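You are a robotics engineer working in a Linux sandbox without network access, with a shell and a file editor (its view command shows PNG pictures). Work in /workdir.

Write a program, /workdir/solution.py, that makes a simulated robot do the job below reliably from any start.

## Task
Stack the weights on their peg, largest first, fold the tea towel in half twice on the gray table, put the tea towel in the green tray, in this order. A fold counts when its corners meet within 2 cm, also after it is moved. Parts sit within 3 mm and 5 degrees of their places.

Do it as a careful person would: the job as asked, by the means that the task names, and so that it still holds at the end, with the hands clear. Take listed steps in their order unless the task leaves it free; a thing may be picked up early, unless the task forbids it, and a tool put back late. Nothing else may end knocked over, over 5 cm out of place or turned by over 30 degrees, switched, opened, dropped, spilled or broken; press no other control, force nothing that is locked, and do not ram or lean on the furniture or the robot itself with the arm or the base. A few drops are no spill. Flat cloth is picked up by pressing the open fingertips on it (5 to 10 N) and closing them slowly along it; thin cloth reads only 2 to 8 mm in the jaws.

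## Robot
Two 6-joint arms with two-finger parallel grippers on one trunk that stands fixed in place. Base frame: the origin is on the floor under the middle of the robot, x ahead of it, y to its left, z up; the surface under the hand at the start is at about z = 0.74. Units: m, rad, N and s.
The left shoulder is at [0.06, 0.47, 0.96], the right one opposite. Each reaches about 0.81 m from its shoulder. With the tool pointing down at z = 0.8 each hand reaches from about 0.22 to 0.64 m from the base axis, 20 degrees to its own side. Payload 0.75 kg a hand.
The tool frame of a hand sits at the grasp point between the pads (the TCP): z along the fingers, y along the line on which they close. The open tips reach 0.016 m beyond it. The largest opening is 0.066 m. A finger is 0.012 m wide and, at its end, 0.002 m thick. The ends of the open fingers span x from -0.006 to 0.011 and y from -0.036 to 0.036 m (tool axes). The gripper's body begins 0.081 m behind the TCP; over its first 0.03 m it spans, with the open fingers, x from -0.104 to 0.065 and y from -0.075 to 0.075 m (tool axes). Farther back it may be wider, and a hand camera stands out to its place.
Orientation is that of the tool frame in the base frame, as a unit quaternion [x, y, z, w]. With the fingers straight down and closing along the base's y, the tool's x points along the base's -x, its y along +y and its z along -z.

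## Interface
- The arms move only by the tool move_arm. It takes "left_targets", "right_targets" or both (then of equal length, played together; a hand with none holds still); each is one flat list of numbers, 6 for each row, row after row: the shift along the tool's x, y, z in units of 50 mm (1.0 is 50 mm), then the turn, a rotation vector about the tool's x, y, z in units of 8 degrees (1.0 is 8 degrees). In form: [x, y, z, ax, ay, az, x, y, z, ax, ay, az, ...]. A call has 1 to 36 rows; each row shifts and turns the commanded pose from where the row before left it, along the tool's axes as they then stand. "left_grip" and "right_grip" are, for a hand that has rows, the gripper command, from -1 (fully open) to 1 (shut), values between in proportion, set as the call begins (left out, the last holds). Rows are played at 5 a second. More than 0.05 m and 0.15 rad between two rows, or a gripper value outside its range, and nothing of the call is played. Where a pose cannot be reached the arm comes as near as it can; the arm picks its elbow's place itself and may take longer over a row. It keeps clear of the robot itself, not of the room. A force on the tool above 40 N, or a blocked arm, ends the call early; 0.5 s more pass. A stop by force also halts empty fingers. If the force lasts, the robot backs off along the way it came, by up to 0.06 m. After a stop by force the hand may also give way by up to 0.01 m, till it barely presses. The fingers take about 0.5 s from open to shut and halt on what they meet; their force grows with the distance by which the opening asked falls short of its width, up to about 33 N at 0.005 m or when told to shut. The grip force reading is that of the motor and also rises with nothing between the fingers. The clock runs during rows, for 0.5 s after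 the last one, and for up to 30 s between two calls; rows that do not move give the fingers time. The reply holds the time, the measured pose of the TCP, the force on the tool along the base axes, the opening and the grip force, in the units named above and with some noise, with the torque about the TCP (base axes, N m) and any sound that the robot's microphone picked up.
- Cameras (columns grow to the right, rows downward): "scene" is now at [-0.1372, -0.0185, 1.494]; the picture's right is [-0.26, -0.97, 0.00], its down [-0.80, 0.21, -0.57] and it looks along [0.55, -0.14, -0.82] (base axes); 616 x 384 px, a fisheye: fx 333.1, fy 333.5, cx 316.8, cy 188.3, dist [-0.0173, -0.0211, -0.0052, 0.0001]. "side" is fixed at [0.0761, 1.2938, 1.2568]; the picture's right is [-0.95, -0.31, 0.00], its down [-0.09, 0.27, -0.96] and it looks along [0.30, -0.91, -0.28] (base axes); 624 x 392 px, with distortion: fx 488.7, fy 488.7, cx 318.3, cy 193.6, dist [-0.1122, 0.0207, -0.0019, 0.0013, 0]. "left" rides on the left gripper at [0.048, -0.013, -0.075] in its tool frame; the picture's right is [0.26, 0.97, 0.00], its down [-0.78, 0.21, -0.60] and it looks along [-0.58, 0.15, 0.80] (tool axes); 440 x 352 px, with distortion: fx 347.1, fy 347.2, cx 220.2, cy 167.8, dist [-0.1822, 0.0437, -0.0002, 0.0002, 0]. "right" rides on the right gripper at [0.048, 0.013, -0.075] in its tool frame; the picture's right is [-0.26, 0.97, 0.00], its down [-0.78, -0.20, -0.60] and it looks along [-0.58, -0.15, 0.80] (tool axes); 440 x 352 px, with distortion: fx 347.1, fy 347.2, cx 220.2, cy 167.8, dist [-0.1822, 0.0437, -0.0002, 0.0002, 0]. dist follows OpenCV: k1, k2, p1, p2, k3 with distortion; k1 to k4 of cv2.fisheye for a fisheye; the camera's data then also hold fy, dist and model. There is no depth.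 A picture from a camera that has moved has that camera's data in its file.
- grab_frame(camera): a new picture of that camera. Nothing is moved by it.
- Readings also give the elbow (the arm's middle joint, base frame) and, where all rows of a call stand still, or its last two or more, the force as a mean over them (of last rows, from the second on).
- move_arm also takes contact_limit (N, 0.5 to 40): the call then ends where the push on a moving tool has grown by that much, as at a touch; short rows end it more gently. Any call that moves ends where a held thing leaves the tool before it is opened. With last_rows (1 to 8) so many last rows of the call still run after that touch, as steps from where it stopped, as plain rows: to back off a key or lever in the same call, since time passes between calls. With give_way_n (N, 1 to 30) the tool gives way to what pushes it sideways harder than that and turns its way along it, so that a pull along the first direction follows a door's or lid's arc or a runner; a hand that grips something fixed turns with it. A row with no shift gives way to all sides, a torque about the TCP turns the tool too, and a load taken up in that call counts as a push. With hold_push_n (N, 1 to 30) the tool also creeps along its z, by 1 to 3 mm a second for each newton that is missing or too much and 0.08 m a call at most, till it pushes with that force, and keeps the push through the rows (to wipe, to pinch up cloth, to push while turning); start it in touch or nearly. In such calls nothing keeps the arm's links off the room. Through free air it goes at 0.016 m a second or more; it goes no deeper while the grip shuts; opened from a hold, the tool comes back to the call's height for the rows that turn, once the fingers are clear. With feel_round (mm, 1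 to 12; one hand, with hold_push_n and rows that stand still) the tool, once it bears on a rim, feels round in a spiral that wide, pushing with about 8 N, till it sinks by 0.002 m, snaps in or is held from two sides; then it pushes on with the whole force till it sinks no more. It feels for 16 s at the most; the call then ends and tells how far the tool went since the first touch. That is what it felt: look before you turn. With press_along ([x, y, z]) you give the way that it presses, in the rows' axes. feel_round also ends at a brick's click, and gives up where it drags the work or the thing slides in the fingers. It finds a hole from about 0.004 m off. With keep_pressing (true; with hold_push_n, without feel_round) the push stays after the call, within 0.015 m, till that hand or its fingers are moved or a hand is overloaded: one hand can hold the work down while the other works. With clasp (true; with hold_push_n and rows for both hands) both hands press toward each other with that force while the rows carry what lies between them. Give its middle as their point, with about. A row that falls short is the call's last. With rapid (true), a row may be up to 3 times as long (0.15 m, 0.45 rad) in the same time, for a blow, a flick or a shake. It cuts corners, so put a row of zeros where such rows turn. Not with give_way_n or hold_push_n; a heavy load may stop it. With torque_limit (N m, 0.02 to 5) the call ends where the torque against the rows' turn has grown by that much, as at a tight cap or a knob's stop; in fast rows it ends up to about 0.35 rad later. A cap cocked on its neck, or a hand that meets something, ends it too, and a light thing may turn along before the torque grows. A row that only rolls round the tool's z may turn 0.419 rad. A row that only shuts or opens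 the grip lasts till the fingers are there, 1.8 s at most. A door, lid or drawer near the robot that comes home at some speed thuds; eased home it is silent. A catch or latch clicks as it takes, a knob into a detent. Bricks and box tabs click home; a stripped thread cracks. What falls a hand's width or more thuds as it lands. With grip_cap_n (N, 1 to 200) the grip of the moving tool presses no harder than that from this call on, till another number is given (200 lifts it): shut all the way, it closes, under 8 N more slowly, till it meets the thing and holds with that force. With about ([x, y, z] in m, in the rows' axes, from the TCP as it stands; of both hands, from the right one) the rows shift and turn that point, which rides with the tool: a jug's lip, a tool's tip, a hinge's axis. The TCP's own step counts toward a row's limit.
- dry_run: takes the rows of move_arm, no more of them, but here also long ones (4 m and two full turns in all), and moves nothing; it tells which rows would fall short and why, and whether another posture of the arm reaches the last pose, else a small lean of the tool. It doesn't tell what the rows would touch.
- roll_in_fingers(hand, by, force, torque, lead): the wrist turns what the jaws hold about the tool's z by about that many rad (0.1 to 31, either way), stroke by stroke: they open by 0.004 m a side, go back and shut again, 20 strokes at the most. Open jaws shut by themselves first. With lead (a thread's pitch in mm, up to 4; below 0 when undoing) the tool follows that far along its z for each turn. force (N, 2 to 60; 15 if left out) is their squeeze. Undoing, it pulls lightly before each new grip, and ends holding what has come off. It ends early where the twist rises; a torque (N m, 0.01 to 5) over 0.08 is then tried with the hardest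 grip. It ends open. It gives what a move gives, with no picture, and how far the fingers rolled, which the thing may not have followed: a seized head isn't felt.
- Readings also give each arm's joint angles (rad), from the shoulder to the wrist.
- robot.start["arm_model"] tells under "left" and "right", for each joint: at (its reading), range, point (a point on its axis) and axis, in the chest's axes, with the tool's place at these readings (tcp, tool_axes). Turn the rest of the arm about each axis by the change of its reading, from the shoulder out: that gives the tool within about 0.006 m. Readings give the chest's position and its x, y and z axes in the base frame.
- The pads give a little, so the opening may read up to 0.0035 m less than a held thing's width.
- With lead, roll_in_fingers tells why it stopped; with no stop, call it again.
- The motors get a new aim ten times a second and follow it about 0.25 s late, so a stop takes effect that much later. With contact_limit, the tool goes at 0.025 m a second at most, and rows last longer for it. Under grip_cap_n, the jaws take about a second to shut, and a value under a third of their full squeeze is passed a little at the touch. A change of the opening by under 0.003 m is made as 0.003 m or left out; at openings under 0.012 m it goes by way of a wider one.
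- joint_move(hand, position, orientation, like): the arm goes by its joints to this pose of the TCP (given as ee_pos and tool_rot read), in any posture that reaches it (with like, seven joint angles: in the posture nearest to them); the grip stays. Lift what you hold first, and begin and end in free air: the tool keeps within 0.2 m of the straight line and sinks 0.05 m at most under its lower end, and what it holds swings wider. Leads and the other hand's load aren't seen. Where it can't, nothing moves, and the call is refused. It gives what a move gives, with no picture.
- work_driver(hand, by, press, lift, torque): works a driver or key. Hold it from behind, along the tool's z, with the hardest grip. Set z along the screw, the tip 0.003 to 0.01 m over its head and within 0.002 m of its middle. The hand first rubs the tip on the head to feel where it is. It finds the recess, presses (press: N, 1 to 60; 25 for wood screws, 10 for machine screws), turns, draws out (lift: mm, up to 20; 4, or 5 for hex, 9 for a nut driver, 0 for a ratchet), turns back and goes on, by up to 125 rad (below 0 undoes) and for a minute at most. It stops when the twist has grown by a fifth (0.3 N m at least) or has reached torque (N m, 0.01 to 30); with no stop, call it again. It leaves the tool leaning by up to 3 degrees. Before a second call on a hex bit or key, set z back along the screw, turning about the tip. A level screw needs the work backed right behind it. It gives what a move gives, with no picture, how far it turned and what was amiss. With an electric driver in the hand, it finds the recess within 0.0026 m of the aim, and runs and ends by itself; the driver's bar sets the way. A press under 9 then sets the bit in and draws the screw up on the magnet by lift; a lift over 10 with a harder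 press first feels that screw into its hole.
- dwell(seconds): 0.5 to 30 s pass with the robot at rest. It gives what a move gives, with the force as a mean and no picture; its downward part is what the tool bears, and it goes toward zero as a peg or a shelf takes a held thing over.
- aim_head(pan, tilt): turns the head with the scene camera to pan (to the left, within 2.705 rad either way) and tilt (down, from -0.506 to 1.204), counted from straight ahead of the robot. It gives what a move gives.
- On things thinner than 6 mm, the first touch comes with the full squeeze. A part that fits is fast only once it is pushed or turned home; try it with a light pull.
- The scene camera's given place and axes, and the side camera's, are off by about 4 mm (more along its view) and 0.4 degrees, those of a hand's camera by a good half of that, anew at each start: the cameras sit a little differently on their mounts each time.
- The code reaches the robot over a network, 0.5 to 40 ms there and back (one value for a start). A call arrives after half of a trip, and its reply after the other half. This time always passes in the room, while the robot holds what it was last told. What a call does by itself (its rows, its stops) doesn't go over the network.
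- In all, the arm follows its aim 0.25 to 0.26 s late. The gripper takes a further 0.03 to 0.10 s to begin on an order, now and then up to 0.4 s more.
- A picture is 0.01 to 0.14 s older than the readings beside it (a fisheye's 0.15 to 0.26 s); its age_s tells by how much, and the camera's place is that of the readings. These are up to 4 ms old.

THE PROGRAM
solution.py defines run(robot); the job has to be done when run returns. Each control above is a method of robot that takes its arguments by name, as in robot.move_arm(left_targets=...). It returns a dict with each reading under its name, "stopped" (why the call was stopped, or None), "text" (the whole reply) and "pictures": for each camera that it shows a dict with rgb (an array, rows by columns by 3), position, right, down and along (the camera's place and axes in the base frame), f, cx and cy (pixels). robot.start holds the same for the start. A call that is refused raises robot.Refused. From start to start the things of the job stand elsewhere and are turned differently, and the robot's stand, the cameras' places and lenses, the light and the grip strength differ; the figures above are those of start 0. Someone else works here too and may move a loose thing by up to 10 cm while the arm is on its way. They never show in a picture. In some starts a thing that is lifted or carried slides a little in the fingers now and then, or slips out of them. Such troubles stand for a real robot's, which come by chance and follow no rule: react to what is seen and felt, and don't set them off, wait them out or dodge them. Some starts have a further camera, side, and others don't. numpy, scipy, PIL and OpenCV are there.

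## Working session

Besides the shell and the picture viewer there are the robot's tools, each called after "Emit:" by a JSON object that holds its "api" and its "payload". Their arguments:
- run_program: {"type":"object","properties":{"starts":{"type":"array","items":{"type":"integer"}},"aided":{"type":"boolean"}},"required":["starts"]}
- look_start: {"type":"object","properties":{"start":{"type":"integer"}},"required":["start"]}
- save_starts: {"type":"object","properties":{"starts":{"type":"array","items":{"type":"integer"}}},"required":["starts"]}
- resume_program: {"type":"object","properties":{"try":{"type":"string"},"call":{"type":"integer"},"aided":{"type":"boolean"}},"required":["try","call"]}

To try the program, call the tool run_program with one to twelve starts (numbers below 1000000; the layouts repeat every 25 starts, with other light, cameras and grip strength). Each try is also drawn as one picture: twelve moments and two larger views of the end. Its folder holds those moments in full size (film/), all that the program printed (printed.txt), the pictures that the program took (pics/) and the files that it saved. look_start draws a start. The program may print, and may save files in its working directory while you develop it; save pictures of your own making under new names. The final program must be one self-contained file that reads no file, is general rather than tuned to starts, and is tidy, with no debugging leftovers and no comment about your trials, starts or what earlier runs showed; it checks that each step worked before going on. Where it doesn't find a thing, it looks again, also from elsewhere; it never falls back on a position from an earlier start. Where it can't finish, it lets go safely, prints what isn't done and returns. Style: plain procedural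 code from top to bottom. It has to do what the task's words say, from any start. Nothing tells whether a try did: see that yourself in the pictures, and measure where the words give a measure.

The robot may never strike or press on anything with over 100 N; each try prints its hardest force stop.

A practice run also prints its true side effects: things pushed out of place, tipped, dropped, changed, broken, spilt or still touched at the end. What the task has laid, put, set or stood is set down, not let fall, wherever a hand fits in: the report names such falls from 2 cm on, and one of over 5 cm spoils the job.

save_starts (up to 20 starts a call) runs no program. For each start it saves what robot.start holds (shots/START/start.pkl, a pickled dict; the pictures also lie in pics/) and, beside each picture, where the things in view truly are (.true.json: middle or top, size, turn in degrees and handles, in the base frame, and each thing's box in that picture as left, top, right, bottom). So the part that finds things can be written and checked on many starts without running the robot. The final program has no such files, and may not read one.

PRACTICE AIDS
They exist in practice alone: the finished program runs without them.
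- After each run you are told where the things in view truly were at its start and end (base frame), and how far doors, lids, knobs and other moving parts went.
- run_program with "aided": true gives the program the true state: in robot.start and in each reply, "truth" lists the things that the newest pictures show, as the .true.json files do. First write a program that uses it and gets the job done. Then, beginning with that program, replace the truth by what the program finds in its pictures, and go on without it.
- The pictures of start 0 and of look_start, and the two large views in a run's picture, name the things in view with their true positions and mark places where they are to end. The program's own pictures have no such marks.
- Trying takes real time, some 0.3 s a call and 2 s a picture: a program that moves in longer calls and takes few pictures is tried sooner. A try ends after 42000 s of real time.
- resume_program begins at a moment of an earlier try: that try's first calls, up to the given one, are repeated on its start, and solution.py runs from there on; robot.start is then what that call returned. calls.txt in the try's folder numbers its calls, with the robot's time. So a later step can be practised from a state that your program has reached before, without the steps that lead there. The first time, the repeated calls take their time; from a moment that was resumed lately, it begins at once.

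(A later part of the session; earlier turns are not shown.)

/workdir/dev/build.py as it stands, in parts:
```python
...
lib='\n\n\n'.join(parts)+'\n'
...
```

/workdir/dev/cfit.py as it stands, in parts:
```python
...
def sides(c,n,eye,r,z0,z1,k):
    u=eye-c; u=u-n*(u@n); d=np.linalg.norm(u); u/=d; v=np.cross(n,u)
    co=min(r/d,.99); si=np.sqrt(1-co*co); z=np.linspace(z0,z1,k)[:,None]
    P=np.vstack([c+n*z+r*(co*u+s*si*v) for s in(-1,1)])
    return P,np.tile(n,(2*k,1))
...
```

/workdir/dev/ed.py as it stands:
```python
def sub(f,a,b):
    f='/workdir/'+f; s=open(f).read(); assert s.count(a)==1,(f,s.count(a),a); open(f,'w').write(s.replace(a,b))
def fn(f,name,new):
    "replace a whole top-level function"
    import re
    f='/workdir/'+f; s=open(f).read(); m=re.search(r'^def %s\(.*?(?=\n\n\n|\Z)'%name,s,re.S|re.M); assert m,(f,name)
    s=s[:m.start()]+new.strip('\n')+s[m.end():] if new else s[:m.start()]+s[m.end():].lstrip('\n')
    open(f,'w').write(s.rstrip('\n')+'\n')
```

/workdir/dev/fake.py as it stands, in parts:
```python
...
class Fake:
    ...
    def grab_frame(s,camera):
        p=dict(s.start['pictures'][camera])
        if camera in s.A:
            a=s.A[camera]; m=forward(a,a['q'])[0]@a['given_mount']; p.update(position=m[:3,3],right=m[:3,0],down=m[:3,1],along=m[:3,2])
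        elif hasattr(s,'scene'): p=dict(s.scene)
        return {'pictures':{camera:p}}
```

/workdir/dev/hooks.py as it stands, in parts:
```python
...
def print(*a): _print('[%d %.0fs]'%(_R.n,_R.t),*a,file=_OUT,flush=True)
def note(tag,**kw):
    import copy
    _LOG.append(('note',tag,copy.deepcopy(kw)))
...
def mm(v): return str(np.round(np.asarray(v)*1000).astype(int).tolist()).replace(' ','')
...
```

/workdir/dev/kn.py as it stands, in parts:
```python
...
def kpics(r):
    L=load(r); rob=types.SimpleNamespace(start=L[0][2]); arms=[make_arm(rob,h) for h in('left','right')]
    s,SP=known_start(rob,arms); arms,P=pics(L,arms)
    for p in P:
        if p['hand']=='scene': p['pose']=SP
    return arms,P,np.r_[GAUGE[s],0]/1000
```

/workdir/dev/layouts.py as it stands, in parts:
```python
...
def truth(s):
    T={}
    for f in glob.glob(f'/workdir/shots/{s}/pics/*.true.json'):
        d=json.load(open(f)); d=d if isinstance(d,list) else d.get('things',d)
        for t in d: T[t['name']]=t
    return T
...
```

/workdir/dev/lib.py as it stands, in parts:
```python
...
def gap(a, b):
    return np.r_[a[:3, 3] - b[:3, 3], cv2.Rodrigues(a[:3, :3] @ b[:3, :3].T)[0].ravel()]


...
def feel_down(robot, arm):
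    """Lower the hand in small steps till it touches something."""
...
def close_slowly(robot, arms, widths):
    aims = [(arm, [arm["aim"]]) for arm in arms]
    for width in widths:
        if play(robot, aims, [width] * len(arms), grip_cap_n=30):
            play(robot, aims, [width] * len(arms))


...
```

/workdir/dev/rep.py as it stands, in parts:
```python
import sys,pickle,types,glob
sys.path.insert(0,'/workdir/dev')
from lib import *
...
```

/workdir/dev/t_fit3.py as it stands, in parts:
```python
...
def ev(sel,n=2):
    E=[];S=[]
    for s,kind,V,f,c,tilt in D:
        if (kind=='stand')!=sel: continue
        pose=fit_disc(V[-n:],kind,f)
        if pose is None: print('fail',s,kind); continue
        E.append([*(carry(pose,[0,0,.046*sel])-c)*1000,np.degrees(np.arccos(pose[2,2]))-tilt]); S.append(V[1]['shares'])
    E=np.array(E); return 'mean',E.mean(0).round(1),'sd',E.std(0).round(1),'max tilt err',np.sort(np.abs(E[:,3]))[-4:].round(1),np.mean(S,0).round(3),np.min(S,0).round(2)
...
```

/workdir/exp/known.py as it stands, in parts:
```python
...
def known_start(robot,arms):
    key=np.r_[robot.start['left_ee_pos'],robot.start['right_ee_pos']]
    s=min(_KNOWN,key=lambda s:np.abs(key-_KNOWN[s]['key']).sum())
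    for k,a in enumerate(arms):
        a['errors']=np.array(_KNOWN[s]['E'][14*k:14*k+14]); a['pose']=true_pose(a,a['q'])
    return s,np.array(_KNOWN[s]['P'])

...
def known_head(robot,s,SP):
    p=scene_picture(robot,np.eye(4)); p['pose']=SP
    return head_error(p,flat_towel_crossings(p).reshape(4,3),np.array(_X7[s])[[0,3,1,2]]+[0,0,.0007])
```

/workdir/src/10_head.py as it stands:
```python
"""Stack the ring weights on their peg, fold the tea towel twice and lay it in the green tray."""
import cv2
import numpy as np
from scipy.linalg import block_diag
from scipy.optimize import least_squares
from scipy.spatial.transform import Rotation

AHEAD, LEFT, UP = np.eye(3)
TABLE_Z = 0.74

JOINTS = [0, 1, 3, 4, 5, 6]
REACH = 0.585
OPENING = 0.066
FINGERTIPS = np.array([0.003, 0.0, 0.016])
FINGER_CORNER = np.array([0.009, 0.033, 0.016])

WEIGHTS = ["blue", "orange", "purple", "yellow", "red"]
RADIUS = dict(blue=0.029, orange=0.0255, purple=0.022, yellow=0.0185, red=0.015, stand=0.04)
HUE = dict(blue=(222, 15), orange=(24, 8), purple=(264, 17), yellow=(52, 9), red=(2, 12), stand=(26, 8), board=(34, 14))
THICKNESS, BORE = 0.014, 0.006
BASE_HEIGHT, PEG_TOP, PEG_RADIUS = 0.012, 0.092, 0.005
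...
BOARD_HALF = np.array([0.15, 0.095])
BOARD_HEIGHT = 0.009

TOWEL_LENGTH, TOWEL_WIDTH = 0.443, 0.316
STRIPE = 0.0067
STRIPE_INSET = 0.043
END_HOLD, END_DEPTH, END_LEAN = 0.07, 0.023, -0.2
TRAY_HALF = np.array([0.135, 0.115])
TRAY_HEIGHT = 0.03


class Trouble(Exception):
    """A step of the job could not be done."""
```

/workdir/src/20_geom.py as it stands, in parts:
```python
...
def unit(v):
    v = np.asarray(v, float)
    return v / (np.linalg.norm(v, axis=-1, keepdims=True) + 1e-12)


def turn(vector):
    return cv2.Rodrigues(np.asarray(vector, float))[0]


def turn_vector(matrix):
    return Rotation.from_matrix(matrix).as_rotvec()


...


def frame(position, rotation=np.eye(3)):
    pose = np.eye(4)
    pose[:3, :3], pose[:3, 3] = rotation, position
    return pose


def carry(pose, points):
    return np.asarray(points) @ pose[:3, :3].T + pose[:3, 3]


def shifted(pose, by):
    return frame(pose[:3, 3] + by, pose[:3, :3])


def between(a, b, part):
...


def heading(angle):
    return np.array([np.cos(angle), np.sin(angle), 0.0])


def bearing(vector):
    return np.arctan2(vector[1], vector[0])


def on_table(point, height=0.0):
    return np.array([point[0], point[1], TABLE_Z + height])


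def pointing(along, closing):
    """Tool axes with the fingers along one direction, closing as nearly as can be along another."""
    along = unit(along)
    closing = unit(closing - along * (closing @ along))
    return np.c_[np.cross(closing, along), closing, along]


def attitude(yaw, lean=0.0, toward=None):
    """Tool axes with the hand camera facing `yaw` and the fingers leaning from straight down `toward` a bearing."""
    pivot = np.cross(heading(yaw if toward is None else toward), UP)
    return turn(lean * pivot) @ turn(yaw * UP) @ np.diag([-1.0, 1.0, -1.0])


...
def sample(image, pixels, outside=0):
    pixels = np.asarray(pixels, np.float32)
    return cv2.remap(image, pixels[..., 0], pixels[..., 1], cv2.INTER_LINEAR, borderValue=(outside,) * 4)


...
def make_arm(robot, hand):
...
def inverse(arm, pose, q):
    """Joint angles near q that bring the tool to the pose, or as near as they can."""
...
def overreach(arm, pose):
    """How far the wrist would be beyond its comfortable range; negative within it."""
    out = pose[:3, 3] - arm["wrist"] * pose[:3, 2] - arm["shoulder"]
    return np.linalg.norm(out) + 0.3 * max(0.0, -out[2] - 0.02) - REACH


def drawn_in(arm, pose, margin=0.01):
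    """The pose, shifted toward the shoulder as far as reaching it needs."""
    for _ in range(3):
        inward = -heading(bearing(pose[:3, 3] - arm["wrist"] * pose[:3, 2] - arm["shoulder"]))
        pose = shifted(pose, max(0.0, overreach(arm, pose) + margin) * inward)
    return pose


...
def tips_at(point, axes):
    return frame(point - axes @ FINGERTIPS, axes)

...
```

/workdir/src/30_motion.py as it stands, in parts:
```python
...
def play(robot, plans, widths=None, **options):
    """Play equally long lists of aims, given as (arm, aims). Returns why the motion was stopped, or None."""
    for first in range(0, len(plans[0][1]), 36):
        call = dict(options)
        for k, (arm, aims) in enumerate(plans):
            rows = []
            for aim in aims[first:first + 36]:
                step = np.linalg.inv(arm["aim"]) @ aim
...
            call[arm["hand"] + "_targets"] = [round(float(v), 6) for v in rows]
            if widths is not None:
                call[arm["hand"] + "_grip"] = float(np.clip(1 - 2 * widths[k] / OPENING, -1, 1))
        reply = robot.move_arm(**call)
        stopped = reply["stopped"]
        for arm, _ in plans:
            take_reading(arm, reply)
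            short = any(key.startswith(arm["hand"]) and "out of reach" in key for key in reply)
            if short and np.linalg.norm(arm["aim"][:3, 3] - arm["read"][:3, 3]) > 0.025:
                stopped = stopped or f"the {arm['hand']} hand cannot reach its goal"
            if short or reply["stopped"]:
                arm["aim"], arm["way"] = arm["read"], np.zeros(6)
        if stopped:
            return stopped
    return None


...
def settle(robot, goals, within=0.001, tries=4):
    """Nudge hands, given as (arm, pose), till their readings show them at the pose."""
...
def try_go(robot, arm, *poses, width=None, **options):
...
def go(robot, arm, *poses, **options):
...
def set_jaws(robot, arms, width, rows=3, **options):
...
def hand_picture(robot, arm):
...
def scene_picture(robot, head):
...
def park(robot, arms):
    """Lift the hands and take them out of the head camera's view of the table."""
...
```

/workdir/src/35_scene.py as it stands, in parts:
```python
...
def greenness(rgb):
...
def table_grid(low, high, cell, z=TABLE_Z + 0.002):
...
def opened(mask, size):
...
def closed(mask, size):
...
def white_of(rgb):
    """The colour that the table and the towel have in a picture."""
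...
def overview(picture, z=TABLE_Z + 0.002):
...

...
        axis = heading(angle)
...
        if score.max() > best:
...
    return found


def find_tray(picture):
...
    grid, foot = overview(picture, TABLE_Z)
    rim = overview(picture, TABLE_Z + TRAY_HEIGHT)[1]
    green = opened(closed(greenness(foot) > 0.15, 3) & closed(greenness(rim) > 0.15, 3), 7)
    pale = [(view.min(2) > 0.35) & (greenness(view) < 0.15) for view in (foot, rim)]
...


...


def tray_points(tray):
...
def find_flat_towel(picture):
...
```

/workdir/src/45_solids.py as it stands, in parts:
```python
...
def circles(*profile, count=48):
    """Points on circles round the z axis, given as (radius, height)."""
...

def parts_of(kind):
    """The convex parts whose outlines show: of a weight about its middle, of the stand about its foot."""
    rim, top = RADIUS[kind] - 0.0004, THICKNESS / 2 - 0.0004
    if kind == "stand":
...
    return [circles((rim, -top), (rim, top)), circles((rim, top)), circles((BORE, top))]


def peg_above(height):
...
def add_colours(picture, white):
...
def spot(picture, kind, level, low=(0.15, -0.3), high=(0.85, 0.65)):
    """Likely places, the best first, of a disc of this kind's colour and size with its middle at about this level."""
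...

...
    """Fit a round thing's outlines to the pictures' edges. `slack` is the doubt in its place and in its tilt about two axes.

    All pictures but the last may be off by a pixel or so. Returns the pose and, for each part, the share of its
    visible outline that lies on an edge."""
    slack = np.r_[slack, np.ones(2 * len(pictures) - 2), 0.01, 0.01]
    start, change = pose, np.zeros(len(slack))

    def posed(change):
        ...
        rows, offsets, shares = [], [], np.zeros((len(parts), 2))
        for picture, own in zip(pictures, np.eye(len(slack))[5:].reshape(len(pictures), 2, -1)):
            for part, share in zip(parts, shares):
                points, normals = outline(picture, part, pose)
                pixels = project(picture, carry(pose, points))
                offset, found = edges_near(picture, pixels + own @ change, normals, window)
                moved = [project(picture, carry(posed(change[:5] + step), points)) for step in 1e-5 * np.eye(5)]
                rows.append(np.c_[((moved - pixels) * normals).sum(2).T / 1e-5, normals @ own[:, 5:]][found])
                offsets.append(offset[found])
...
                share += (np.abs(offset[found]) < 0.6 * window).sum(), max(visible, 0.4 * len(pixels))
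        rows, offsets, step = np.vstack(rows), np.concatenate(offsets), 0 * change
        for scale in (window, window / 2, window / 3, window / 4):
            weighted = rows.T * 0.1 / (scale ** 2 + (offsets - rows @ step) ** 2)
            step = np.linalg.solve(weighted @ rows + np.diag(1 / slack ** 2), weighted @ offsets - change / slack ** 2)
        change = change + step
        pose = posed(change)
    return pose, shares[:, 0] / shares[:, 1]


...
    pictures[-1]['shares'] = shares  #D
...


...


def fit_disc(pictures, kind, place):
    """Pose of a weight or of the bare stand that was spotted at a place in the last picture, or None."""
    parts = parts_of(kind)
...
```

```bash
cd /workdir; cat > /tmp/e.py <<'EOF'
import sys; sys.path.insert(0,'/workdir/dev')
from ed import *
F='src/45_solids.py'
sub('src/10_head.py','BOARD_HALF =','''WEIGHT_HOLD = np.array([0.003, 0.0, 0.012])
SAFE_HEIGHT = 0.14
BOARD_HALF =''')
sub('src/20_geom.py','def frame(','''def swing(a, b):
    """The smallest turn that takes one direction to another."""
    return turn(unit(np.cross(a, b)) * np.arccos(np.clip(unit(a) @ unit(b), -1, 1)))


def frame(''')
fn('src/20_geom.py','between','''
def between(a, b, part):
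    turned = turn(part * turn_vector(b[:3, :3] @ a[:3, :3].T)) @ a[:3, :3]
    return frame(a[:3, 3] + part * (b[:3, 3] - a[:3, 3]), turned)
''')
sub('src/30_motion.py','''                shift, swing = step[:3, 3], turn_vector(step[:3, :3])
                part = min(1.0, 0.049 / (np.linalg.norm(shift) + 1e-9), 0.145 / (np.linalg.norm(swing) + 1e-9))
                rows += [*(part * shift / 0.05), *(part * swing / np.radians(8))]
                arm["aim"] = arm["aim"] @ frame(part * shift, turn(part * swing))''','''                shift, twist = step[:3, 3], turn_vector(step[:3, :3])
                part = min(1.0, 0.049 / (np.linalg.norm(shift) + 1e-9), 0.145 / (np.linalg.norm(twist) + 1e-9))
                rows += [*(part * shift / 0.05), *(part * twist / np.radians(8))]
                arm["aim"] = arm["aim"] @ frame(part * shift, turn(part * twist))''')
fn(F,'parts_of','''
def parts_of(kind):
    """The convex parts whose outlines show: of a weight about its middle, of the stand about its foot."""
    rim, top = RADIUS[kind] - 0.0004, THICKNESS / 2 - 0.0004
    if kind == "stand":
        top = BASE_HEIGHT - 0.0004
        return [circles((rim, 0.0004), (rim, top)), circles((rim, top)), peg_above(top)]
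    return [circles((rim, -top), (rim, top)), circles((rim, top)), circles((BORE, top))]
''')
sub(F,'(np.abs(offset[found]) < 1.2).sum(), max(sample(picture["free"], pixels[None]).sum(), 0.4 * len(pixels))','(np.abs(offset[found]) < 0.6 * window).sum(), max(visible, 0.4 * len(pixels))')
sub(F,'''                offsets.append(offset[found])
''','''                offsets.append(offset[found])
                visible = sample(picture["free"], pixels[None]).sum()
''')
fn(F,'fit_disc','''
def best_fit(pictures, parts, guesses, slack, windows=(10, 7, 5, 3, 2, 2)):
    """The best of the fits that begin at these poses, or None if even that misses much of the outlines."""
    pose, shares = max((fit_solid(pictures, parts, guess, slack, windows) for guess in guesses), key=lambda fit: fit[1].sum())
    print('fit', shares.round(2), (gap(pose, guesses[0])[:3] * 1000).round(1), np.degrees(pose[:2, 2]).round(1))  #D
    pictures[-1]['shares'] = shares  #D
    return pose if min(shares[0], shares.mean()) > 0.55 else None


def tilted(pose, most):
    """The pose, and copies of it tilted to all sides."""
    tilts = np.vstack([np.zeros(3), circles((most / 2, 0.0), count=5), circles((most, 0.0), count=9)])
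    return [pose @ frame(np.zeros(3), turn(tilt)) for tilt in tilts]


def fit_disc(pictures, kind, place):
    """Pose of a weight or of the bare stand that was spotted at a place in the last picture, or None."""
    parts = parts_of(kind)
    return best_fit(pictures, parts, tilted(frame(place - parts[0].mean(0)), 0.007 / RADIUS[kind]), [0.01, 0.01, 0.005, 0.3, 0.3])
''')
sub(F,'def fit_solid(pictures, parts, pose, slack, windows=(10, 7, 5, 3, 2, 2)):','def fit_solid(pictures, parts, pose, slack, windows):')
fn('src/35_scene.py','find_tray','''
def best_box(grid, evidence, half, angles, border=0.0):
    """Middle and long axis of the rectangle that covers most of the evidence, and has least of it along its border; or None."""
    offsets = table_grid((-0.19, -0.19), (0.191, 0.191), 0.002, 0.0)
    best, found = 0.1, None
    for angle in np.radians(angles):
        axis = heading(angle)
        outside = np.maximum(np.abs(offsets @ axis) - half[0], np.abs(offsets @ np.cross(UP, axis)) - half[1])
        box = 2.0 * (outside < 0) - (outside < border)
        score = cv2.filter2D(evidence, -1, box / (outside < 0).sum(), borderType=cv2.BORDER_CONSTANT)
        if score.max() > best:
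            best, found = score.max(), dict(middle=grid[score > score.max() - 0.003].mean(0), axis=axis)
    print('box', round(best, 2), found and (found['middle'].round(4), np.degrees(bearing(found['axis'])).round()))  #D
    return found


def find_tray(picture):
    """The tray's footprint is green at the heights of both its foot and its rim."""
    grid, foot = overview(picture, TABLE_Z)
    rim = overview(picture, TABLE_Z + TRAY_HEIGHT)[1]
    green = opened(closed(greenness(foot) > 0.15, 3) & closed(greenness(rim) > 0.15, 3), 7)
    pale = [(view.min(2) > 0.35) & (greenness(view) < 0.15) for view in (foot, rim)]
    return best_box(grid, green.astype(np.float32) - (pale[0] | pale[1]), TRAY_HALF, np.arange(-180, 0, 3))


def find_board(picture):
    grid, view = overview(picture, TABLE_Z + BOARD_HEIGHT / 2)
    warmth = (view[..., 0] - view[..., 2]) / (view[..., 0] + 0.1)
    wood = (warmth > 0.15) & (view[..., 1] > 0.72 * view[..., 0]) & (view[..., 0] > 0.5)
    pale = (np.abs(warmth) < 0.15) & (view.min(2) > 0.4)
    return best_box(grid, wood.astype(np.float32) - pale, BOARD_HALF, np.arange(-30, 31, 2), 0.01)
''')
EOF
python3 /tmp/e.py
cat > src/50_weights.py <<'EOF'
# ---------------------------------------------------------------- stacking the weights

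def close_picture(robot, arm):
    return add_colours(hand_picture(robot, arm), arm["white"])


def rise(robot, arm):
    lack = TABLE_Z + SAFE_HEIGHT - arm["pose"][2, 3]
    if lack > 0.008:
        go(robot, arm, drawn_in(arm, shifted(arm["pose"], lack * UP), 0.0))


def survey(robot, arm, head):
    """A picture from the head with the arm out of its way."""
    park(robot, [arm])
    picture = scene_picture(robot, head)
    return add_colours(picture, white_of(picture["rgb"]))


def look_at(robot, arm, kind, place):
    """Pose of a weight or of the bare stand near a place, from two views of the hand camera; or None."""
    for _ in range(3):
        rise(robot, arm)
        facing, pictures = bearing(place - arm["shoulder"]), []
        for back, yaw in ((0.09, facing + 0.45), (0.05, facing - 0.35)):
            view = frame(on_table(place - back * heading(yaw), SAFE_HEIGHT + 0.005), attitude(yaw))
            go(robot, arm, drawn_in(arm, view), width=OPENING, rest=2)
            pictures.append(close_picture(robot, arm))
        found = spot(pictures[-1], kind, place[2], place - 0.13, place + 0.13)
        if not found:
            break
        pose, moved = fit_disc(pictures, kind, found[0]), np.linalg.norm(found[0] - place) > 0.04
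        if pose is not None and not moved:
            wreport(robot, arm, 'seen', kind, pose)  #D
            return pose
        place = found[0]
    return None


def search(robot, arm, head, kind, place):
    """Look for a thing where it is thought to be, then where the head sees its like, then all over the board."""
    pose = look_at(robot, arm, kind, place)
    if pose is not None:
        return pose
    around = [np.array([x, y, place[2]]) for x in (0.34, 0.47, 0.6) for y in (0.42, 0.24)]
    for place in spot(survey(robot, arm, head), kind, place[2]) + around:
        pose = look_at(robot, arm, kind, place)
        if pose is not None:
            return pose
    return None


def seat(count):
    """Height over the stand's foot of the middle of the weight that lies on this many others."""
    return BASE_HEIGHT + (count + 0.5) * THICKNESS


def strain(arm, pose):
    """How awkward a pose is: too far out, leaning too much, or with the wrist nearly straight."""
    tangent = np.cross(UP, pose[:3, 3] - arm["shoulder"])
    q = inverse(arm, frame(pose[:3, 3], pointing(pose[:3, 2], tangent)), arm["at"])
    return (200 * max(0.0, overreach(arm, pose) + 0.006) + 4 * max(0.0, np.arccos(-pose[2, 2]) - 0.6)
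            + 8 * max(0.0, 0.35 - np.sin(q[4]) * np.cos(q[3])))


def lean_for(arm, stand):
    """How far the fingers have to lean from the peg for the hand to reach over it."""
    tip = carry(stand, (PEG_TOP + 0.02) * UP)
    for lean in np.arange(0.15, 0.8, 0.02):
        pose = tips_at(tip, swing(UP, stand[:3, 2]) @ attitude(bearing(tip - arm["shoulder"]), lean))
        if overreach(arm, pose) < -0.02:
            break
    return lean, pose


def measure_peg(robot, arm, stand, count):
    """The stand's pose from two close views of the free end of its peg, or None."""
    over, pictures = lean_for(arm, stand)[1], []
    for roll in (0.6, -0.6):
        go(robot, arm, over @ frame(np.zeros(3), turn(roll * UP)), speed=0.15, rest=2)
        pictures.append(close_picture(robot, arm))
    guesses = [shifted(stand, by) for by in np.vstack([np.zeros(3), circles((0.004, 0.0), count=4)])]
    return best_fit(pictures, [peg_above(seat(count) - 0.005)], guesses, [0.004, 0.004, 0.003, 0.04, 0.04], (16, 10, 6, 4, 3, 3))


def inspect_stack(robot, arm, head, stand, count):
    """The pose of the stand and the number of weights that sit on it, given what they are thought to be."""
    for count in [count, *range(count, -1, -1)]:
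        kind, height = (WEIGHTS[count - 1], seat(count - 1)) if count else ("stand", 0.0)
        top = search(robot, arm, head, kind, carry(stand, max(height, BASE_HEIGHT / 2) * UP))
        if top is None:
            continue
        if count and np.linalg.norm(top[:3, 3] - carry(stand, height * UP)) < 0.006:
            top[:3, :3] = stand[:3, :3]
        found = measure_peg(robot, arm, top @ frame(-height * UP), count)
        if found is not None and np.linalg.norm(top[:3, 3] - carry(found, height * UP)) < 0.006:
            wreport(robot, arm, 'peg', 'stand', found)  #D
            return found, count
    raise Trouble("the peg stand is not to be found")


def good_place(stand, board, towel, weights, moved):
    """A place near the stand where it stands firmly on the board, clear of the towel and of the loose weights."""
    foot = on_table(stand[:3, 3])
    places = table_grid(foot - 0.044, foot + 0.045, 0.002, TABLE_Z + BOARD_HEIGHT).reshape(-1, 3)
    way = (places - foot)[:, :2]
    places = places[np.linalg.norm(way + moved[:2], axis=1) < 0.041]
    inside = (BOARD_HALF - np.abs((places - board["middle"]) @ np.c_[board["axis"], np.cross(UP, board["axis"])])).min(1)
    cost = 0.2 * np.linalg.norm((places - foot)[:, :2], axis=1) + 5 * np.maximum(0, 0.014 - inside) + np.maximum(0, 0.024 - inside)
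    if towel is not None:
        aside = (np.abs((places - towel["middle"]) @ towel["axes"].T) - towel["half"]).max(1)
        cost += 0.7 * np.maximum(0, 0.075 - aside)
    for kind, place in weights.items():
        free = np.linalg.norm((places - place)[:, :2], axis=1) - RADIUS[kind] - RADIUS["stand"]
        cost += 10 * np.maximum(0, 0.014 - free)
    return places[cost.argmin()]


def move_stand(robot, arm, stand, place):
    """Take the stand by its peg and set it down upright at a place. Returns how far it was moved."""
    over, axis = lean_for(arm, stand)[1], stand[:3, 2]
    go(robot, arm, over, width=0.04)
    go(robot, arm, shifted(over, -0.052 * axis), speed=0.08)
    close_slowly(robot, [arm], [0.02, 0.0])
    moved = np.zeros(3)
    if arm["width"] > 0.005:
        held = np.linalg.inv(stand) @ arm["pose"]
        goal = frame(place, swing(axis, UP) @ stand[:3, :3]) @ held
        lifted = shifted(goal, on_table(stand[:3, 3], BOARD_HEIGHT + 0.009) - place)
        wreport(robot, arm, 'grip', 'stand', stand)  #D
        if not try_go(robot, arm, lifted, shifted(goal, 0.009 * UP), speed=0.04, free=False):
            settle(robot, [(arm, shifted(goal, 0.007 * UP))], within=0.002)
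            wreport(robot, arm, 'hover', 'stand', arm['pose'] @ np.linalg.inv(held))  #D
            try_go(robot, arm, shifted(goal, -0.002 * UP), speed=0.03, free=False)
        moved = (arm["pose"] @ np.linalg.inv(held) - stand)[:3, 3]
        wreport(robot, arm, 'set', 'stand', arm['pose'] @ np.linalg.inv(held))  #D
    set_jaws(robot, [arm], 0.045, rows=1)
    rise(robot, arm)
    return moved


def hand_gap(pose, width, points):
    """The least distance of these points from the fingers and the body of the hand."""
    x, y, z = carry(np.linalg.inv(pose), points).T
    back, out = FINGERTIPS[2] - z, np.abs(y) - width / 2
    fingers = np.max([np.abs(x - FINGERTIPS[0]) - 0.008 - 0.3 * back, out - 0.003 - 0.4 * back, -out, -back], axis=0)
    body = np.max([x - 0.07, -0.104 - x, np.abs(y) - 0.075, z + 0.072], axis=0)
    return np.minimum(fingers, body).min()


def grasp_for(arm, kind, weight, lean, opening, obstacles):
    """The axes of the grasp across a weight that is easiest on the arm and keeps the hand clear of everything else."""
    middle, tilt = weight[:3, 3], swing(UP, weight[:3, 2])
    facing, lowest, choices = bearing(middle - arm["shoulder"]), carry(weight, parts_of(kind)[0])[:, 2].min(), []
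    for more in (0.0, 0.15, 0.3):
        for yaw in np.arange(-2.55, 2.6, 0.15):
            axes = tilt @ attitude(facing + yaw, lean + more)
            pose = frame(middle - axes @ WEIGHT_HOLD, axes)
            tips = carry(pose, FINGERTIPS)[2] - abs(axes[2, 1]) * opening / 2
            cost = (0.1 * abs(yaw) + more + strain(arm, pose) + 200 * max(0.0, 0.012 - hand_gap(pose, opening, obstacles))
                    + 150 * max(0.0, lowest + 0.003 - tips))
            choices.append((cost, axes))
    print('grasp', kind, np.argmin([c for c, _ in choices]), round(min(c for c, _ in choices), 2), round(lean, 2))  #D
    return min(choices, key=lambda choice: choice[0])[1]


def holds_weight(arm, kind):
    return abs(arm["width"] - 1.95 * RADIUS[kind] + 0.001) < 0.005


def held_pose(robot, arm, kind, held):
    """The pose in the hand of a weight that was last held like this, or None if it is no longer there."""
    if not holds_weight(arm, kind):
        return None
    picture = close_picture(robot, arm)
    slides = [frame(held[:3, 3] + [x, 0, z], turn(pitch * LEFT) @ held[:3, :3])
              for x, z in ((0, 0), (0.004, 0), (-0.004, 0), (0, 0.004)) for pitch in (0, -0.25, 0.25)]
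    pose = best_fit([picture], parts_of(kind), [picture["tool"] @ slide for slide in slides],
                    [0.005, 0.002, 0.003, 0.2, 0.03], (20, 14, 9, 6, 4, 4))
    return None if pose is None else np.linalg.inv(picture["tool"]) @ pose


def pick_weight(robot, arm, kind, weight, lean, obstacles):
    """Grasp a weight and lift it a little. Returns its pose in the hand, or None."""
    opening = min(OPENING, 2 * RADIUS[kind] + 0.016)
    axes, axis = grasp_for(arm, kind, weight, lean, opening, obstacles), weight[:3, 2]
    ready = frame(weight[:3, 3] - axes @ WEIGHT_HOLD + 0.03 * axis, axes)
    go(robot, arm, frame(on_table(ready[:3, 3], SAFE_HEIGHT), axes), ready, rest=2)
    weight = best_fit([close_picture(robot, arm)], parts_of(kind), [weight], [0.003, 0.003, 0.002, 0.06, 0.06], (14, 10, 7, 5, 3, 3))
    if weight is None:
        return None
    wreport(robot, arm, 'ready', kind, weight)  #D
    grasp = frame(weight[:3, 3] - axes @ WEIGHT_HOLD, axes)
    go(robot, arm, shifted(grasp, 0.018 * axis), speed=0.06, width=opening)
    settle(robot, [(arm, shifted(grasp, 0.018 * axis))])
    if try_go(robot, arm, grasp, speed=0.04, free=False) or (arm["pose"] - grasp)[:3, 3] @ axis > 0.006:
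        return None
    settle(robot, [(arm, grasp)], within=0.0015, tries=2)
    wreport(robot, arm, 'at', kind, arm['pose'] @ np.linalg.inv(grasp) @ weight)  #D
    set_jaws(robot, [arm], 0.0, rows=1, grip_cap_n=30)
    held = np.linalg.inv(arm["pose"]) @ weight
    held = frame(held[:3, 3] * [1, 0, 1], pointing(held[:3, 2] * [1, 0, 1], LEFT))
    if holds_weight(arm, kind) and not try_go(robot, arm, shifted(grasp, 0.015 * UP), speed=0.06, rest=2):
        held = held_pose(robot, arm, kind, held)
        if held is not None:
            wreport(robot, arm, 'held', kind, arm['pose'] @ held)  #D
            return held
        try_go(robot, arm, shifted(grasp, 0.002 * UP), speed=0.04, free=False)
    set_jaws(robot, [arm], opening, rows=1)
    return None


def thread_weight(robot, arm, kind, held, stand, count):
    """Carry the held weight over the peg and down it to its seat. Returns whether it got there."""
    axis, facing = stand[:3, 2], bearing(stand[:3, 3] - arm["shoulder"])
    touch = PEG_TOP + THICKNESS / 2

    def at(height, yaw):
        axes = swing(attitude(yaw) @ held[:3, 2], axis) @ attitude(yaw)
        return frame(carry(stand, height * UP) - axes @ held[:3, 3], axes)

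    yaw = min(facing + np.arange(-1.5, 1.6, 0.25), key=lambda yaw: 0.2 * abs(yaw - facing)
              + strain(arm, at(touch, yaw)) + strain(arm, at(seat(count), yaw)))
    lifted = frame(on_table(arm["pose"][:3, 3], SAFE_HEIGHT), arm["pose"][:3, :3])
    if try_go(robot, arm, lifted, at(touch + 0.025, yaw), speed=0.15):
        return False
    for _ in range(3):
        if try_go(robot, arm, at(touch + 0.008, yaw), speed=0.05, rest=2):
            return False
        before, held = held, held_pose(robot, arm, kind, held)
        if held is None:
            return False
        if np.linalg.norm(gap(held, before) * [1, 1, 1, 0.03, 0.03, 0.03]) < 0.003:
            break
    settle(robot, [(arm, at(touch + 0.005, yaw))], within=0.0006, tries=5)
    wreport(robot, arm, 'over', kind, arm['pose'] @ held, stand)  #D
    stopped = try_go(robot, arm, at(touch - 0.012, yaw), speed=0.025, free=False)
    wreport(robot, arm, 'in', kind, arm['pose'] @ held, stand)  #D
    if stopped or (arm["pose"] - at(touch, yaw))[:3, 3] @ axis > -0.007:
        return False
    stopped = try_go(robot, arm, at(seat(count), yaw), speed=0.04, free=False, rest=2)
    wreport(robot, arm, 'seat', kind, arm['pose'] @ held, stand)  #D
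    return True


def put_back(robot, arm, grasp):
    """Set a weight down again where it was taken from."""
    rise(robot, arm)
    if arm["width"] > 0.01:
        try_go(robot, arm, frame(on_table(grasp[:3, 3], SAFE_HEIGHT), grasp[:3, :3]), grasp, speed=0.12)
        feel_down(robot, arm)


def stack_weights(robot, arm, head):
    """Stack all the weights. Returns the pose of their stand."""
    picture = survey(robot, arm, head)
    board, towel, level = find_board(picture), find_flat_towel(picture), TABLE_Z + BOARD_HEIGHT + 0.005
    anywhere = np.array([0.45, 0.35, level])
    places = {kind: (spot(picture, kind, level) + [anywhere])[0] for kind in RADIUS}
    stand, count, moved = frame(on_table(places.pop("stand"), BOARD_HEIGHT)), 0, np.zeros(3)
    for attempt in range(20):
        stand, count = inspect_stack(robot, arm, head, stand, count)
        if count == len(WEIGHTS):
            return stand
        loose = {kind: places[kind] for kind in WEIGHTS[count:]}
        if board and count == 0 and attempt < 3:
            place = good_place(stand, board, towel, loose, moved)
            print('place', (place - stand[:3, 3]).round(3), moved.round(3))  #D
            if np.linalg.norm((place - stand[:3, 3])[:2]) > 0.01:
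                moved += move_stand(robot, arm, stand, place)
                continue
        kind = WEIGHTS[count]
        weight = search(robot, arm, head, kind, loose.pop(kind))
        if weight is None:
            raise Trouble(f"the {kind} weight is not to be found")
        places[kind] = weight[:3, 3]
        obstacles = [place + parts_of(other)[0] for other, place in loose.items()]
        obstacles.append(carry(stand, circles((0.04, BASE_HEIGHT), *[(0.012, z) for z in (0.04, 0.06, 0.08, PEG_TOP)])))
        held = pick_weight(robot, arm, kind, weight, lean_for(arm, stand)[0], np.vstack(obstacles))
        if held is None:
            continue
        lifted = arm["pose"]
        if thread_weight(robot, arm, kind, held, stand, count):
            count += 1
        else:
            put_back(robot, arm, lifted)
        set_jaws(robot, [arm], min(OPENING, 2 * RADIUS[kind] + 0.016), rows=1)
        go(robot, arm, shifted(arm["pose"], 0.025 * stand[:3, 2]), speed=0.05)
    raise Trouble("the weights would not go on their peg")
EOF
cat >> dev/hooks.py <<'EOF'

def wreport(robot,arm,tag,kind,pose,stand=None):
    f=lambda v:str((np.asarray(v)*1000).round(1).tolist()).replace(' ','')
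    note('w',what=tag,kind=kind,pose=pose,stand=stand,hand=arm['pose'])
    s=['##',tag,kind,'w%.1f'%(arm['width']*1000),'F',str(arm['force'].round().astype(int).tolist()).replace(' ','')]
    if tag in('held','over','at'): h=np.linalg.inv(arm['pose'])@pose; s+=['inhand',f(h[:3,3]),np.degrees(h[:2,2]).round(1)]
    if stand is not None: s+=['est',f((np.linalg.inv(stand)@pose)[:3,3])]
    if 'peg stand' in robot.truth:
        if tag in('over','in','seat','hover','set'): robot.grab_frame(camera='scene' if tag=='over' else 'left')
        t=robot.truth.get('peg stand' if kind=='stand' else kind+' pattern weight')
        if t:
            s+=['err',f(carry(pose,[0,0,.046*(kind=='stand')])-t['centre']),'tilt %.0f/%d'%(np.degrees(np.arccos(pose[2,2])),t['tilt'])]
            if stand is not None: S=robot.truth['peg stand']; s+=['true',mm(np.array(t['centre'])-S['centre']+[0,0,.046]),S['tilt']]
    print(*s)
EOF
cat > exp/w1.py <<'EOF'
def run(robot):
    arms=[make_arm(robot,h) for h in('left','right')]
    s,SP=known_start(robot,arms); robot.aim_head(pan=0.0,tilt=0.88); park(robot,arms)
    head=known_head(robot,s,SP)
    arms[0]['white']=np.array({0:[186,185,186],2:[172,163,150],5:[180,169,153],7:[188,193,192],8:[185,179,164],9:[188,185,173],10:[191,182,164],13:[147,139,127],15:[200,201,188],24:[162,162,157]}[s],float)
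    try: stack_weights(robot,arms[0],head)
    except Trouble as e: print('Trouble',e)
    park(robot,arms)
EOF
python3 dev/build.py exp/known.py exp/w1.py; cat dev/fake.py; cd dev; cat > /tmp/t.py <<'EOF'
import sys; sys.path.insert(0,'/workdir/dev')
from t_fit3 import *
lib.print=lambda *a:None
print(*ev(0)); print(*ev(1))
for s in (0,2,5,7,8,9,10,13,15,24):
    arms,P,G=kpics(f'007_start{s}'); p=P[0]
    rob=types.SimpleNamespace(grab_frame=lambda camera:dict(pictures=dict(scene=p)))
    import kn
    head=known_head(rob,s,p['pose']); p=add_colours(scene_picture(rob,head),white_of(p['rgb']))
    b=find_board(p); T=P[-1]['T'].get('weights board')
    e=[(spot(p,k,.754)[0]-P[0]['T']['peg stand' if k=='stand' else k+' pattern weight']['centre']-G)[:2]*1000 for k in RADIUS]
    print(s,T and ((b['middle']-T['centre']-G)*1000).round(),round(np.degrees(bearing(b['axis']))),T and T['yaw']-90,np.round(e).astype(int).tolist())
EOF
python3 /tmp/t.py
```

```text
# kinematic stand-in for the robot: perfect tracking, table contact; checks joint margins
from kn import *
class Fake:
    Refused=Exception
    def __init__(s,start):
        s.start=start; s.A={h:make_arm(s,h) for h in('left','right')}; s.W={'left':.066,'right':.066}; s.t=0; s.n=0; s.thick=.002; s.truth={t['name']:t for t in start.get('truth',[])}
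    def reply(s):
        r={'stopped':None}
        for h,a in s.A.items():
            p=forward(a,a['q'])[0]
            r.update({h+'_ee_pos':p[:3,3],h+'_tool_rot':Rotation.from_matrix(p[:3,:3]).as_quat(),h+'_joint angles':np.insert(a['q'],2,0),h+'_width':max(s.W[h],s.thick),h+'_ft_force':[0,0,13*(p[2,3]<.762)]})
        return r
    def move_arm(s,**k):
        s.n+=1
        for h,a in s.A.items():
            if h+'_targets' not in k: continue
            rows=np.reshape(k[h+'_targets'],(-1,6)); worst=0; sing=9
            for r in rows:
                a['aim']=a['aim']@frame(r[:3]*.05,turn(r[3:]*np.radians(8))); q0=a['q']; a['q']=inverse(a,a['aim'],a['q'])
                worst=max(worst,np.abs(gap(forward(a,a['q'])[0],a['aim'])).max()); sing=min(sing,abs(a['q'][4]))
            if worst>.002 or sing<.2 or abs(a['q'][5])>3: print('  !!',s.n,h,round(worst,3),round(sing,2),a['q'].round(2))
            if h+'_grip' in k: s.W[h]=.033*(1-k[h+'_grip'])
        s.t+=len(rows)/5+.5
        return s.reply()
    def grab_frame(s,camera):
        p=dict(s.start['pictures'][camera])
        if camera in s.A:
            a=s.A[camera]; m=forward(a,a['q'])[0]@a['given_mount']; p.update(position=m[:3,3],right=m[:3,0],down=m[:3,1],along=m[:3,2])
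        elif hasattr(s,'scene'): p=dict(s.scene)
        return {'pictures':{camera:p}}
mean [ 0.6  1.9 -0.6  1.7] sd [1.5 1.1 1.3 2. ] max tilt err [4.1 4.3 4.4 5.3] [0.886 0.976 0.908] [0.71 0.87 0.54]
mean [ 0.3  1.9 -0.6  0.4] sd [1.5 1.3 0.6 0.3] max tilt err [0.6 0.7 0.7 0.7] [0.945 0.936 0.937] [0.92 0.91 0.86]
0 [3. 3. 0.] 2 1.0 [[4, 7], [2, 2], [1, 4], [7, 8], [-3, 1], [2, 2]]
2 [6. 3. 0.] -2 -2.0 [[2, 2], [5, 2], [15, 9], [8, 6], [8, 5], [-10, 0]]
5 [5. 7. 0.] 0 0.0 [[-1, 4], [2, 2], [14, 11], [10, 9], [0, 0], [4, 4]]
7 [-0.  0.  0.] 2 2.0 [[4, 3], [1, 0], [9, 8], [2, 1], [1, 4], [-9, -1]]
8 [11.  5.  0.] 0 0.0 [[5, 7], [4, 1], [1, 3], [9, 6], [9, 4], [3, 8]]
9 [-1.  1.  0.] 0 0.0 [[-2, 2], [-8, 3], [6, 6], [-9, 4], [-1, 0], [-7, -2]]
10 [3. 4. 0.] 2 2.0 [[3, 5], [0, 1], [0, 3], [-1, 4], [0, 3], [-9, 7]]
13 [5. 2. 0.] -2 -3.0 [[6, 2], [5, 3], [7, 6], [6, 4], [3, 1], [2, 3]]
15 [2. 3. 0.] -2 -1.0 [[4, 4], [3, 3], [2, 0], [7, 7], [3, 0], [2, 9]]
24 [5. 2. 0.] 0 -1.0 [[0, 4], [4, 3], [5, 4], [-1, 3], [5, 4], [0, 3]]
```

Emit:
{"api": "run_program", "payload": {"starts": [0,2,8,9,13], "aided": true}}

```text
start 0: the program ran to its end; ended at 266 s after 202 calls; force stops 0; side effects: none; picture: runs/026_start0/film.png
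truly, at the start (base frame, m): peg stand middle [0.592, 0.283, 0.795], turned -162.0 degrees; blue pattern weight middle [0.38, 0.424, 0.756], turned 70.0 degrees; orange pattern weight middle [0.428, 0.293, 0.756], turned 91.0 degrees; purple pattern weight middle [0.285, 0.287, 0.754], turned -162.0 degrees; yellow pattern weight middle [0.531, 0.411, 0.756], turned -64.0 degrees; red pattern weight middle [0.619, 0.416, 0.747], turned -62.0 degrees; tea towel middle [0.482, -0.017, 0.741], its own corners [[0.321, 0.213, 0.741], [0.322, -0.23, 0.741], [0.637, -0.24, 0.742], [0.637, 0.203, 0.741]], 100% lying open; gray table top [0.632, -0.18, 0.74], turned 90.0 degrees; linen tray top [0.487, -0.432, 0.744], turned -101.0 degrees; weights board middle [0.442, 0.338, 0.744], turned 91.0 degrees
truly, at the end (base frame, m): peg stand middle [0.569, 0.283, 0.795], turned -161.0 degrees; blue pattern weight middle [0.568, 0.283, 0.768], turned 32.0 degrees; orange pattern weight middle [0.569, 0.284, 0.782], turned 97.0 degrees; purple pattern weight middle [0.568, 0.283, 0.796], turned -9.0 degrees; yellow pattern weight middle [0.568, 0.283, 0.81], turned -77.0 degrees; red pattern weight middle [0.568, 0.284, 0.824], turned -78.0 degrees; tea towel middle [0.482, -0.017, 0.741], its own corners [[0.321, 0.213, 0.741], [0.322, -0.23, 0.741], [0.637, -0.24, 0.742], [0.637, 0.203, 0.741]], 100% lying open; gray table top [0.632, -0.18, 0.74], turned 90.0 degrees; linen tray top [0.487, -0.432, 0.744], turned -101.0 degrees; green tray middle [0.487, -0.432, 0.755], turned -101.0 degrees; weights board middle [0.442, 0.338, 0.744], turned 91.0 degrees

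start 2: the program ran to its end; ended at 329 s after 246 calls; force stops 0; side effects: none; picture: runs/026_start2/film.png
truly, at the start (base frame, m): peg stand middle [0.672, 0.369, 0.793], turned 82.0 degrees; blue pattern weight middle [0.34, 0.391, 0.753], turned 134.0 degrees; orange pattern weight middle [0.497, 0.255, 0.756], turned -150.0 degrees; purple pattern weight middle [0.423, 0.314, 0.756], turned -87.0 degrees; yellow pattern weight middle [0.49, 0.383, 0.756], turned 88.0 degrees; red pattern weight middle [0.546, 0.4, 0.756], turned 56.0 degrees; tea towel middle [0.557, -0.019, 0.741], its own corners [[0.396, 0.211, 0.741], [0.397, -0.232, 0.741], [0.712, -0.242, 0.742], [0.712, 0.201, 0.741]], 100% lying open; gray table top [0.682, -0.18, 0.74], turned 90.0 degrees; linen tray top [0.644, -0.425, 0.744], turned -99.0 degrees; weights board middle [0.503, 0.338, 0.744], turned 88.0 degrees
truly, at the end (base frame, m): peg stand middle [0.632, 0.373, 0.795], turned 85.0 degrees; blue pattern weight middle [0.631, 0.373, 0.768], turned -93.0 degrees; orange pattern weight middle [0.633, 0.372, 0.782], turned -133.0 degrees; purple pattern weight middle [0.632, 0.373, 0.796], turned -74.0 degrees; yellow pattern weight middle [0.632, 0.373, 0.81], turned 98.0 degrees; red pattern weight middle [0.632, 0.373, 0.824], turned 55.0 degrees; tea towel middle [0.557, -0.019, 0.741], its own corners [[0.396, 0.211, 0.741], [0.397, -0.232, 0.741], [0.712, -0.242, 0.742], [0.712, 0.201, 0.741]], 100% lying open; gray table top [0.682, -0.18, 0.74], turned 90.0 degrees; linen tray top [0.644, -0.425, 0.744], turned -99.0 degrees

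start 8: the program ran to its end; ended at 371 s after 273 calls; force stops 0; side effects: none; picture: runs/026_start8/film.png
truly, at the start (base frame, m): peg stand middle [0.597, 0.278, 0.792], turned -97.0 degrees; blue pattern weight middle [0.297, 0.421, 0.755], turned 11.0 degrees; orange pattern weight middle [0.418, 0.283, 0.753], turned -77.0 degrees; purple pattern weight middle [0.289, 0.319, 0.753], turned -33.0 degrees; yellow pattern weight middle [0.443, 0.368, 0.756], turned 48.0 degrees; red pattern weight middle [0.541, 0.384, 0.756], turned -114.0 degrees; tea towel middle [0.471, 0.047, 0.741], its own corners [[0.309, 0.277, 0.741], [0.311, -0.167, 0.741], [0.627, -0.176, 0.742], [0.625, 0.267, 0.741]], 100% lying open; gray table top [0.632, -0.13, 0.74], turned 90.0 degrees; linen tray top [0.594, -0.374, 0.744], turned -68.0 degrees; weights board middle [0.452, 0.395, 0.744], turned 90.0 degrees
truly, at the end (base frame, m): peg stand middle [0.589, 0.327, 0.795], turned -97.0 degrees; blue pattern weight middle [0.588, 0.327, 0.768], turned 86.0 degrees; orange pattern weight middle [0.588, 0.327, 0.782], turned -39.0 degrees; purple pattern weight middle [0.588, 0.327, 0.796], turned 115.0 degrees; yellow pattern weight middle [0.588, 0.327, 0.81], turned 52.0 degrees; red pattern weight middle [0.588, 0.327, 0.824], turned -110.0 degrees; tea towel middle [0.471, 0.047, 0.741], its own corners [[0.309, 0.277, 0.741], [0.311, -0.166, 0.741], [0.627, -0.176, 0.742], [0.625, 0.267, 0.741]], 100% lying open; gray table top [0.632, -0.13, 0.74], turned 90.0 degrees; linen tray top [0.594, -0.374, 0.744], turned -68.0 degrees; weights board middle [0.452, 0.393, 0.744], turned 90.0 degrees

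start 9: the program ran to its end; ended at 242 s after 191 calls; force stops 0; side effects: none; picture: runs/026_start9/film.png
truly, at the start (base frame, m): peg stand middle [0.317, 0.406, 0.795], turned -172.0 degrees; blue pattern weight middle [0.456, 0.31, 0.756], turned -177.0 degrees; orange pattern weight middle [0.614, 0.393, 0.753], turned 12.0 degrees; purple pattern weight middle [0.338, 0.278, 0.756], turned -174.0 degrees; yellow pattern weight middle [0.613, 0.316, 0.753], turned -90.0 degrees; red pattern weight middle [0.427, 0.252, 0.756], turned -97.0 degrees; tea towel middle [0.479, -0.013, 0.741], its own corners [[0.314, 0.214, 0.741], [0.323, -0.229, 0.741], [0.638, -0.233, 0.742], [0.63, 0.209, 0.741]], 100% lying open; gray table top [0.632, -0.18, 0.74], turned 90.0 degrees; linen tray top [0.591, -0.407, 0.744], turned -66.0 degrees; weights board middle [0.452, 0.345, 0.744], turned 90.0 degrees
truly, at the end (base frame, m): peg stand middle [0.317, 0.406, 0.795], turned -172.0 degrees; blue pattern weight middle [0.316, 0.405, 0.768], turned -118.0 degrees; orange pattern weight middle [0.316, 0.406, 0.782], turned 6.0 degrees; purple pattern weight middle [0.316, 0.405, 0.796], turned -101.0 degrees; yellow pattern weight middle [0.316, 0.405, 0.81], turned -116.0 degrees; red pattern weight middle [0.316, 0.406, 0.824], turned -81.0 degrees; tea towel middle [0.479, -0.013, 0.741], its own corners [[0.314, 0.214, 0.741], [0.323, -0.229, 0.741], [0.638, -0.233, 0.742], [0.63, 0.209, 0.741]], 100% lying open; gray table top [0.632, -0.18, 0.74], turned 90.0 degrees; linen tray top [0.591, -0.407, 0.744], turned -66.0 degrees; weights board middle [0.452, 0.345, 0.744], turned 90.0 degrees

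start 13: the program ran to its end; ended at 257 s after 195 calls; force stops 0; side effects: none; picture: runs/026_start13/film.png
truly, at the start (base frame, m): peg stand middle [0.38, 0.297, 0.795], turned -177.0 degrees; blue pattern weight middle [0.484, 0.282, 0.756], turned -167.0 degrees; orange pattern weight middle [0.391, 0.135, 0.755], turned 71.0 degrees; purple pattern weight middle [0.299, 0.328, 0.756], turned 85.0 degrees; yellow pattern weight middle [0.292, 0.262, 0.756], turned -17.0 degrees; red pattern weight middle [0.565, 0.159, 0.754], turned -138.0 degrees; tea towel middle [0.421, -0.103, 0.741], its own corners [[0.259, 0.127, 0.741], [0.262, -0.316, 0.741], [0.577, -0.326, 0.742], [0.575, 0.118, 0.741]], 100% lying open; gray table top [0.582, -0.28, 0.74], turned 90.0 degrees; linen tray top [0.484, -0.544, 0.744], turned -67.0 degrees; weights board middle [0.413, 0.234, 0.744], turned 87.0 degrees
truly, at the end (base frame, m): peg stand middle [0.378, 0.298, 0.795], turned -177.0 degrees; blue pattern weight middle [0.377, 0.298, 0.768], turned -108.0 degrees; orange pattern weight middle [0.377, 0.297, 0.782], turned 97.0 degrees; purple pattern weight middle [0.377, 0.298, 0.796], turned -35.0 degrees; yellow pattern weight middle [0.377, 0.298, 0.81], turned -64.0 degrees; red pattern weight middle [0.377, 0.298, 0.824], turned -168.0 degrees; tea towel middle [0.421, -0.103, 0.741], its own corners [[0.259, 0.127, 0.741], [0.262, -0.316, 0.741], [0.577, -0.326, 0.742], [0.575, 0.118, 0.741]], 100% lying open; gray table top [0.582, -0.28, 0.74], turned 90.0 degrees; linen tray top [0.484, -0.544, 0.744], turned -67.0 degrees; green tray middle [0.484, -0.544, 0.755], turned -67.0 degrees
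```

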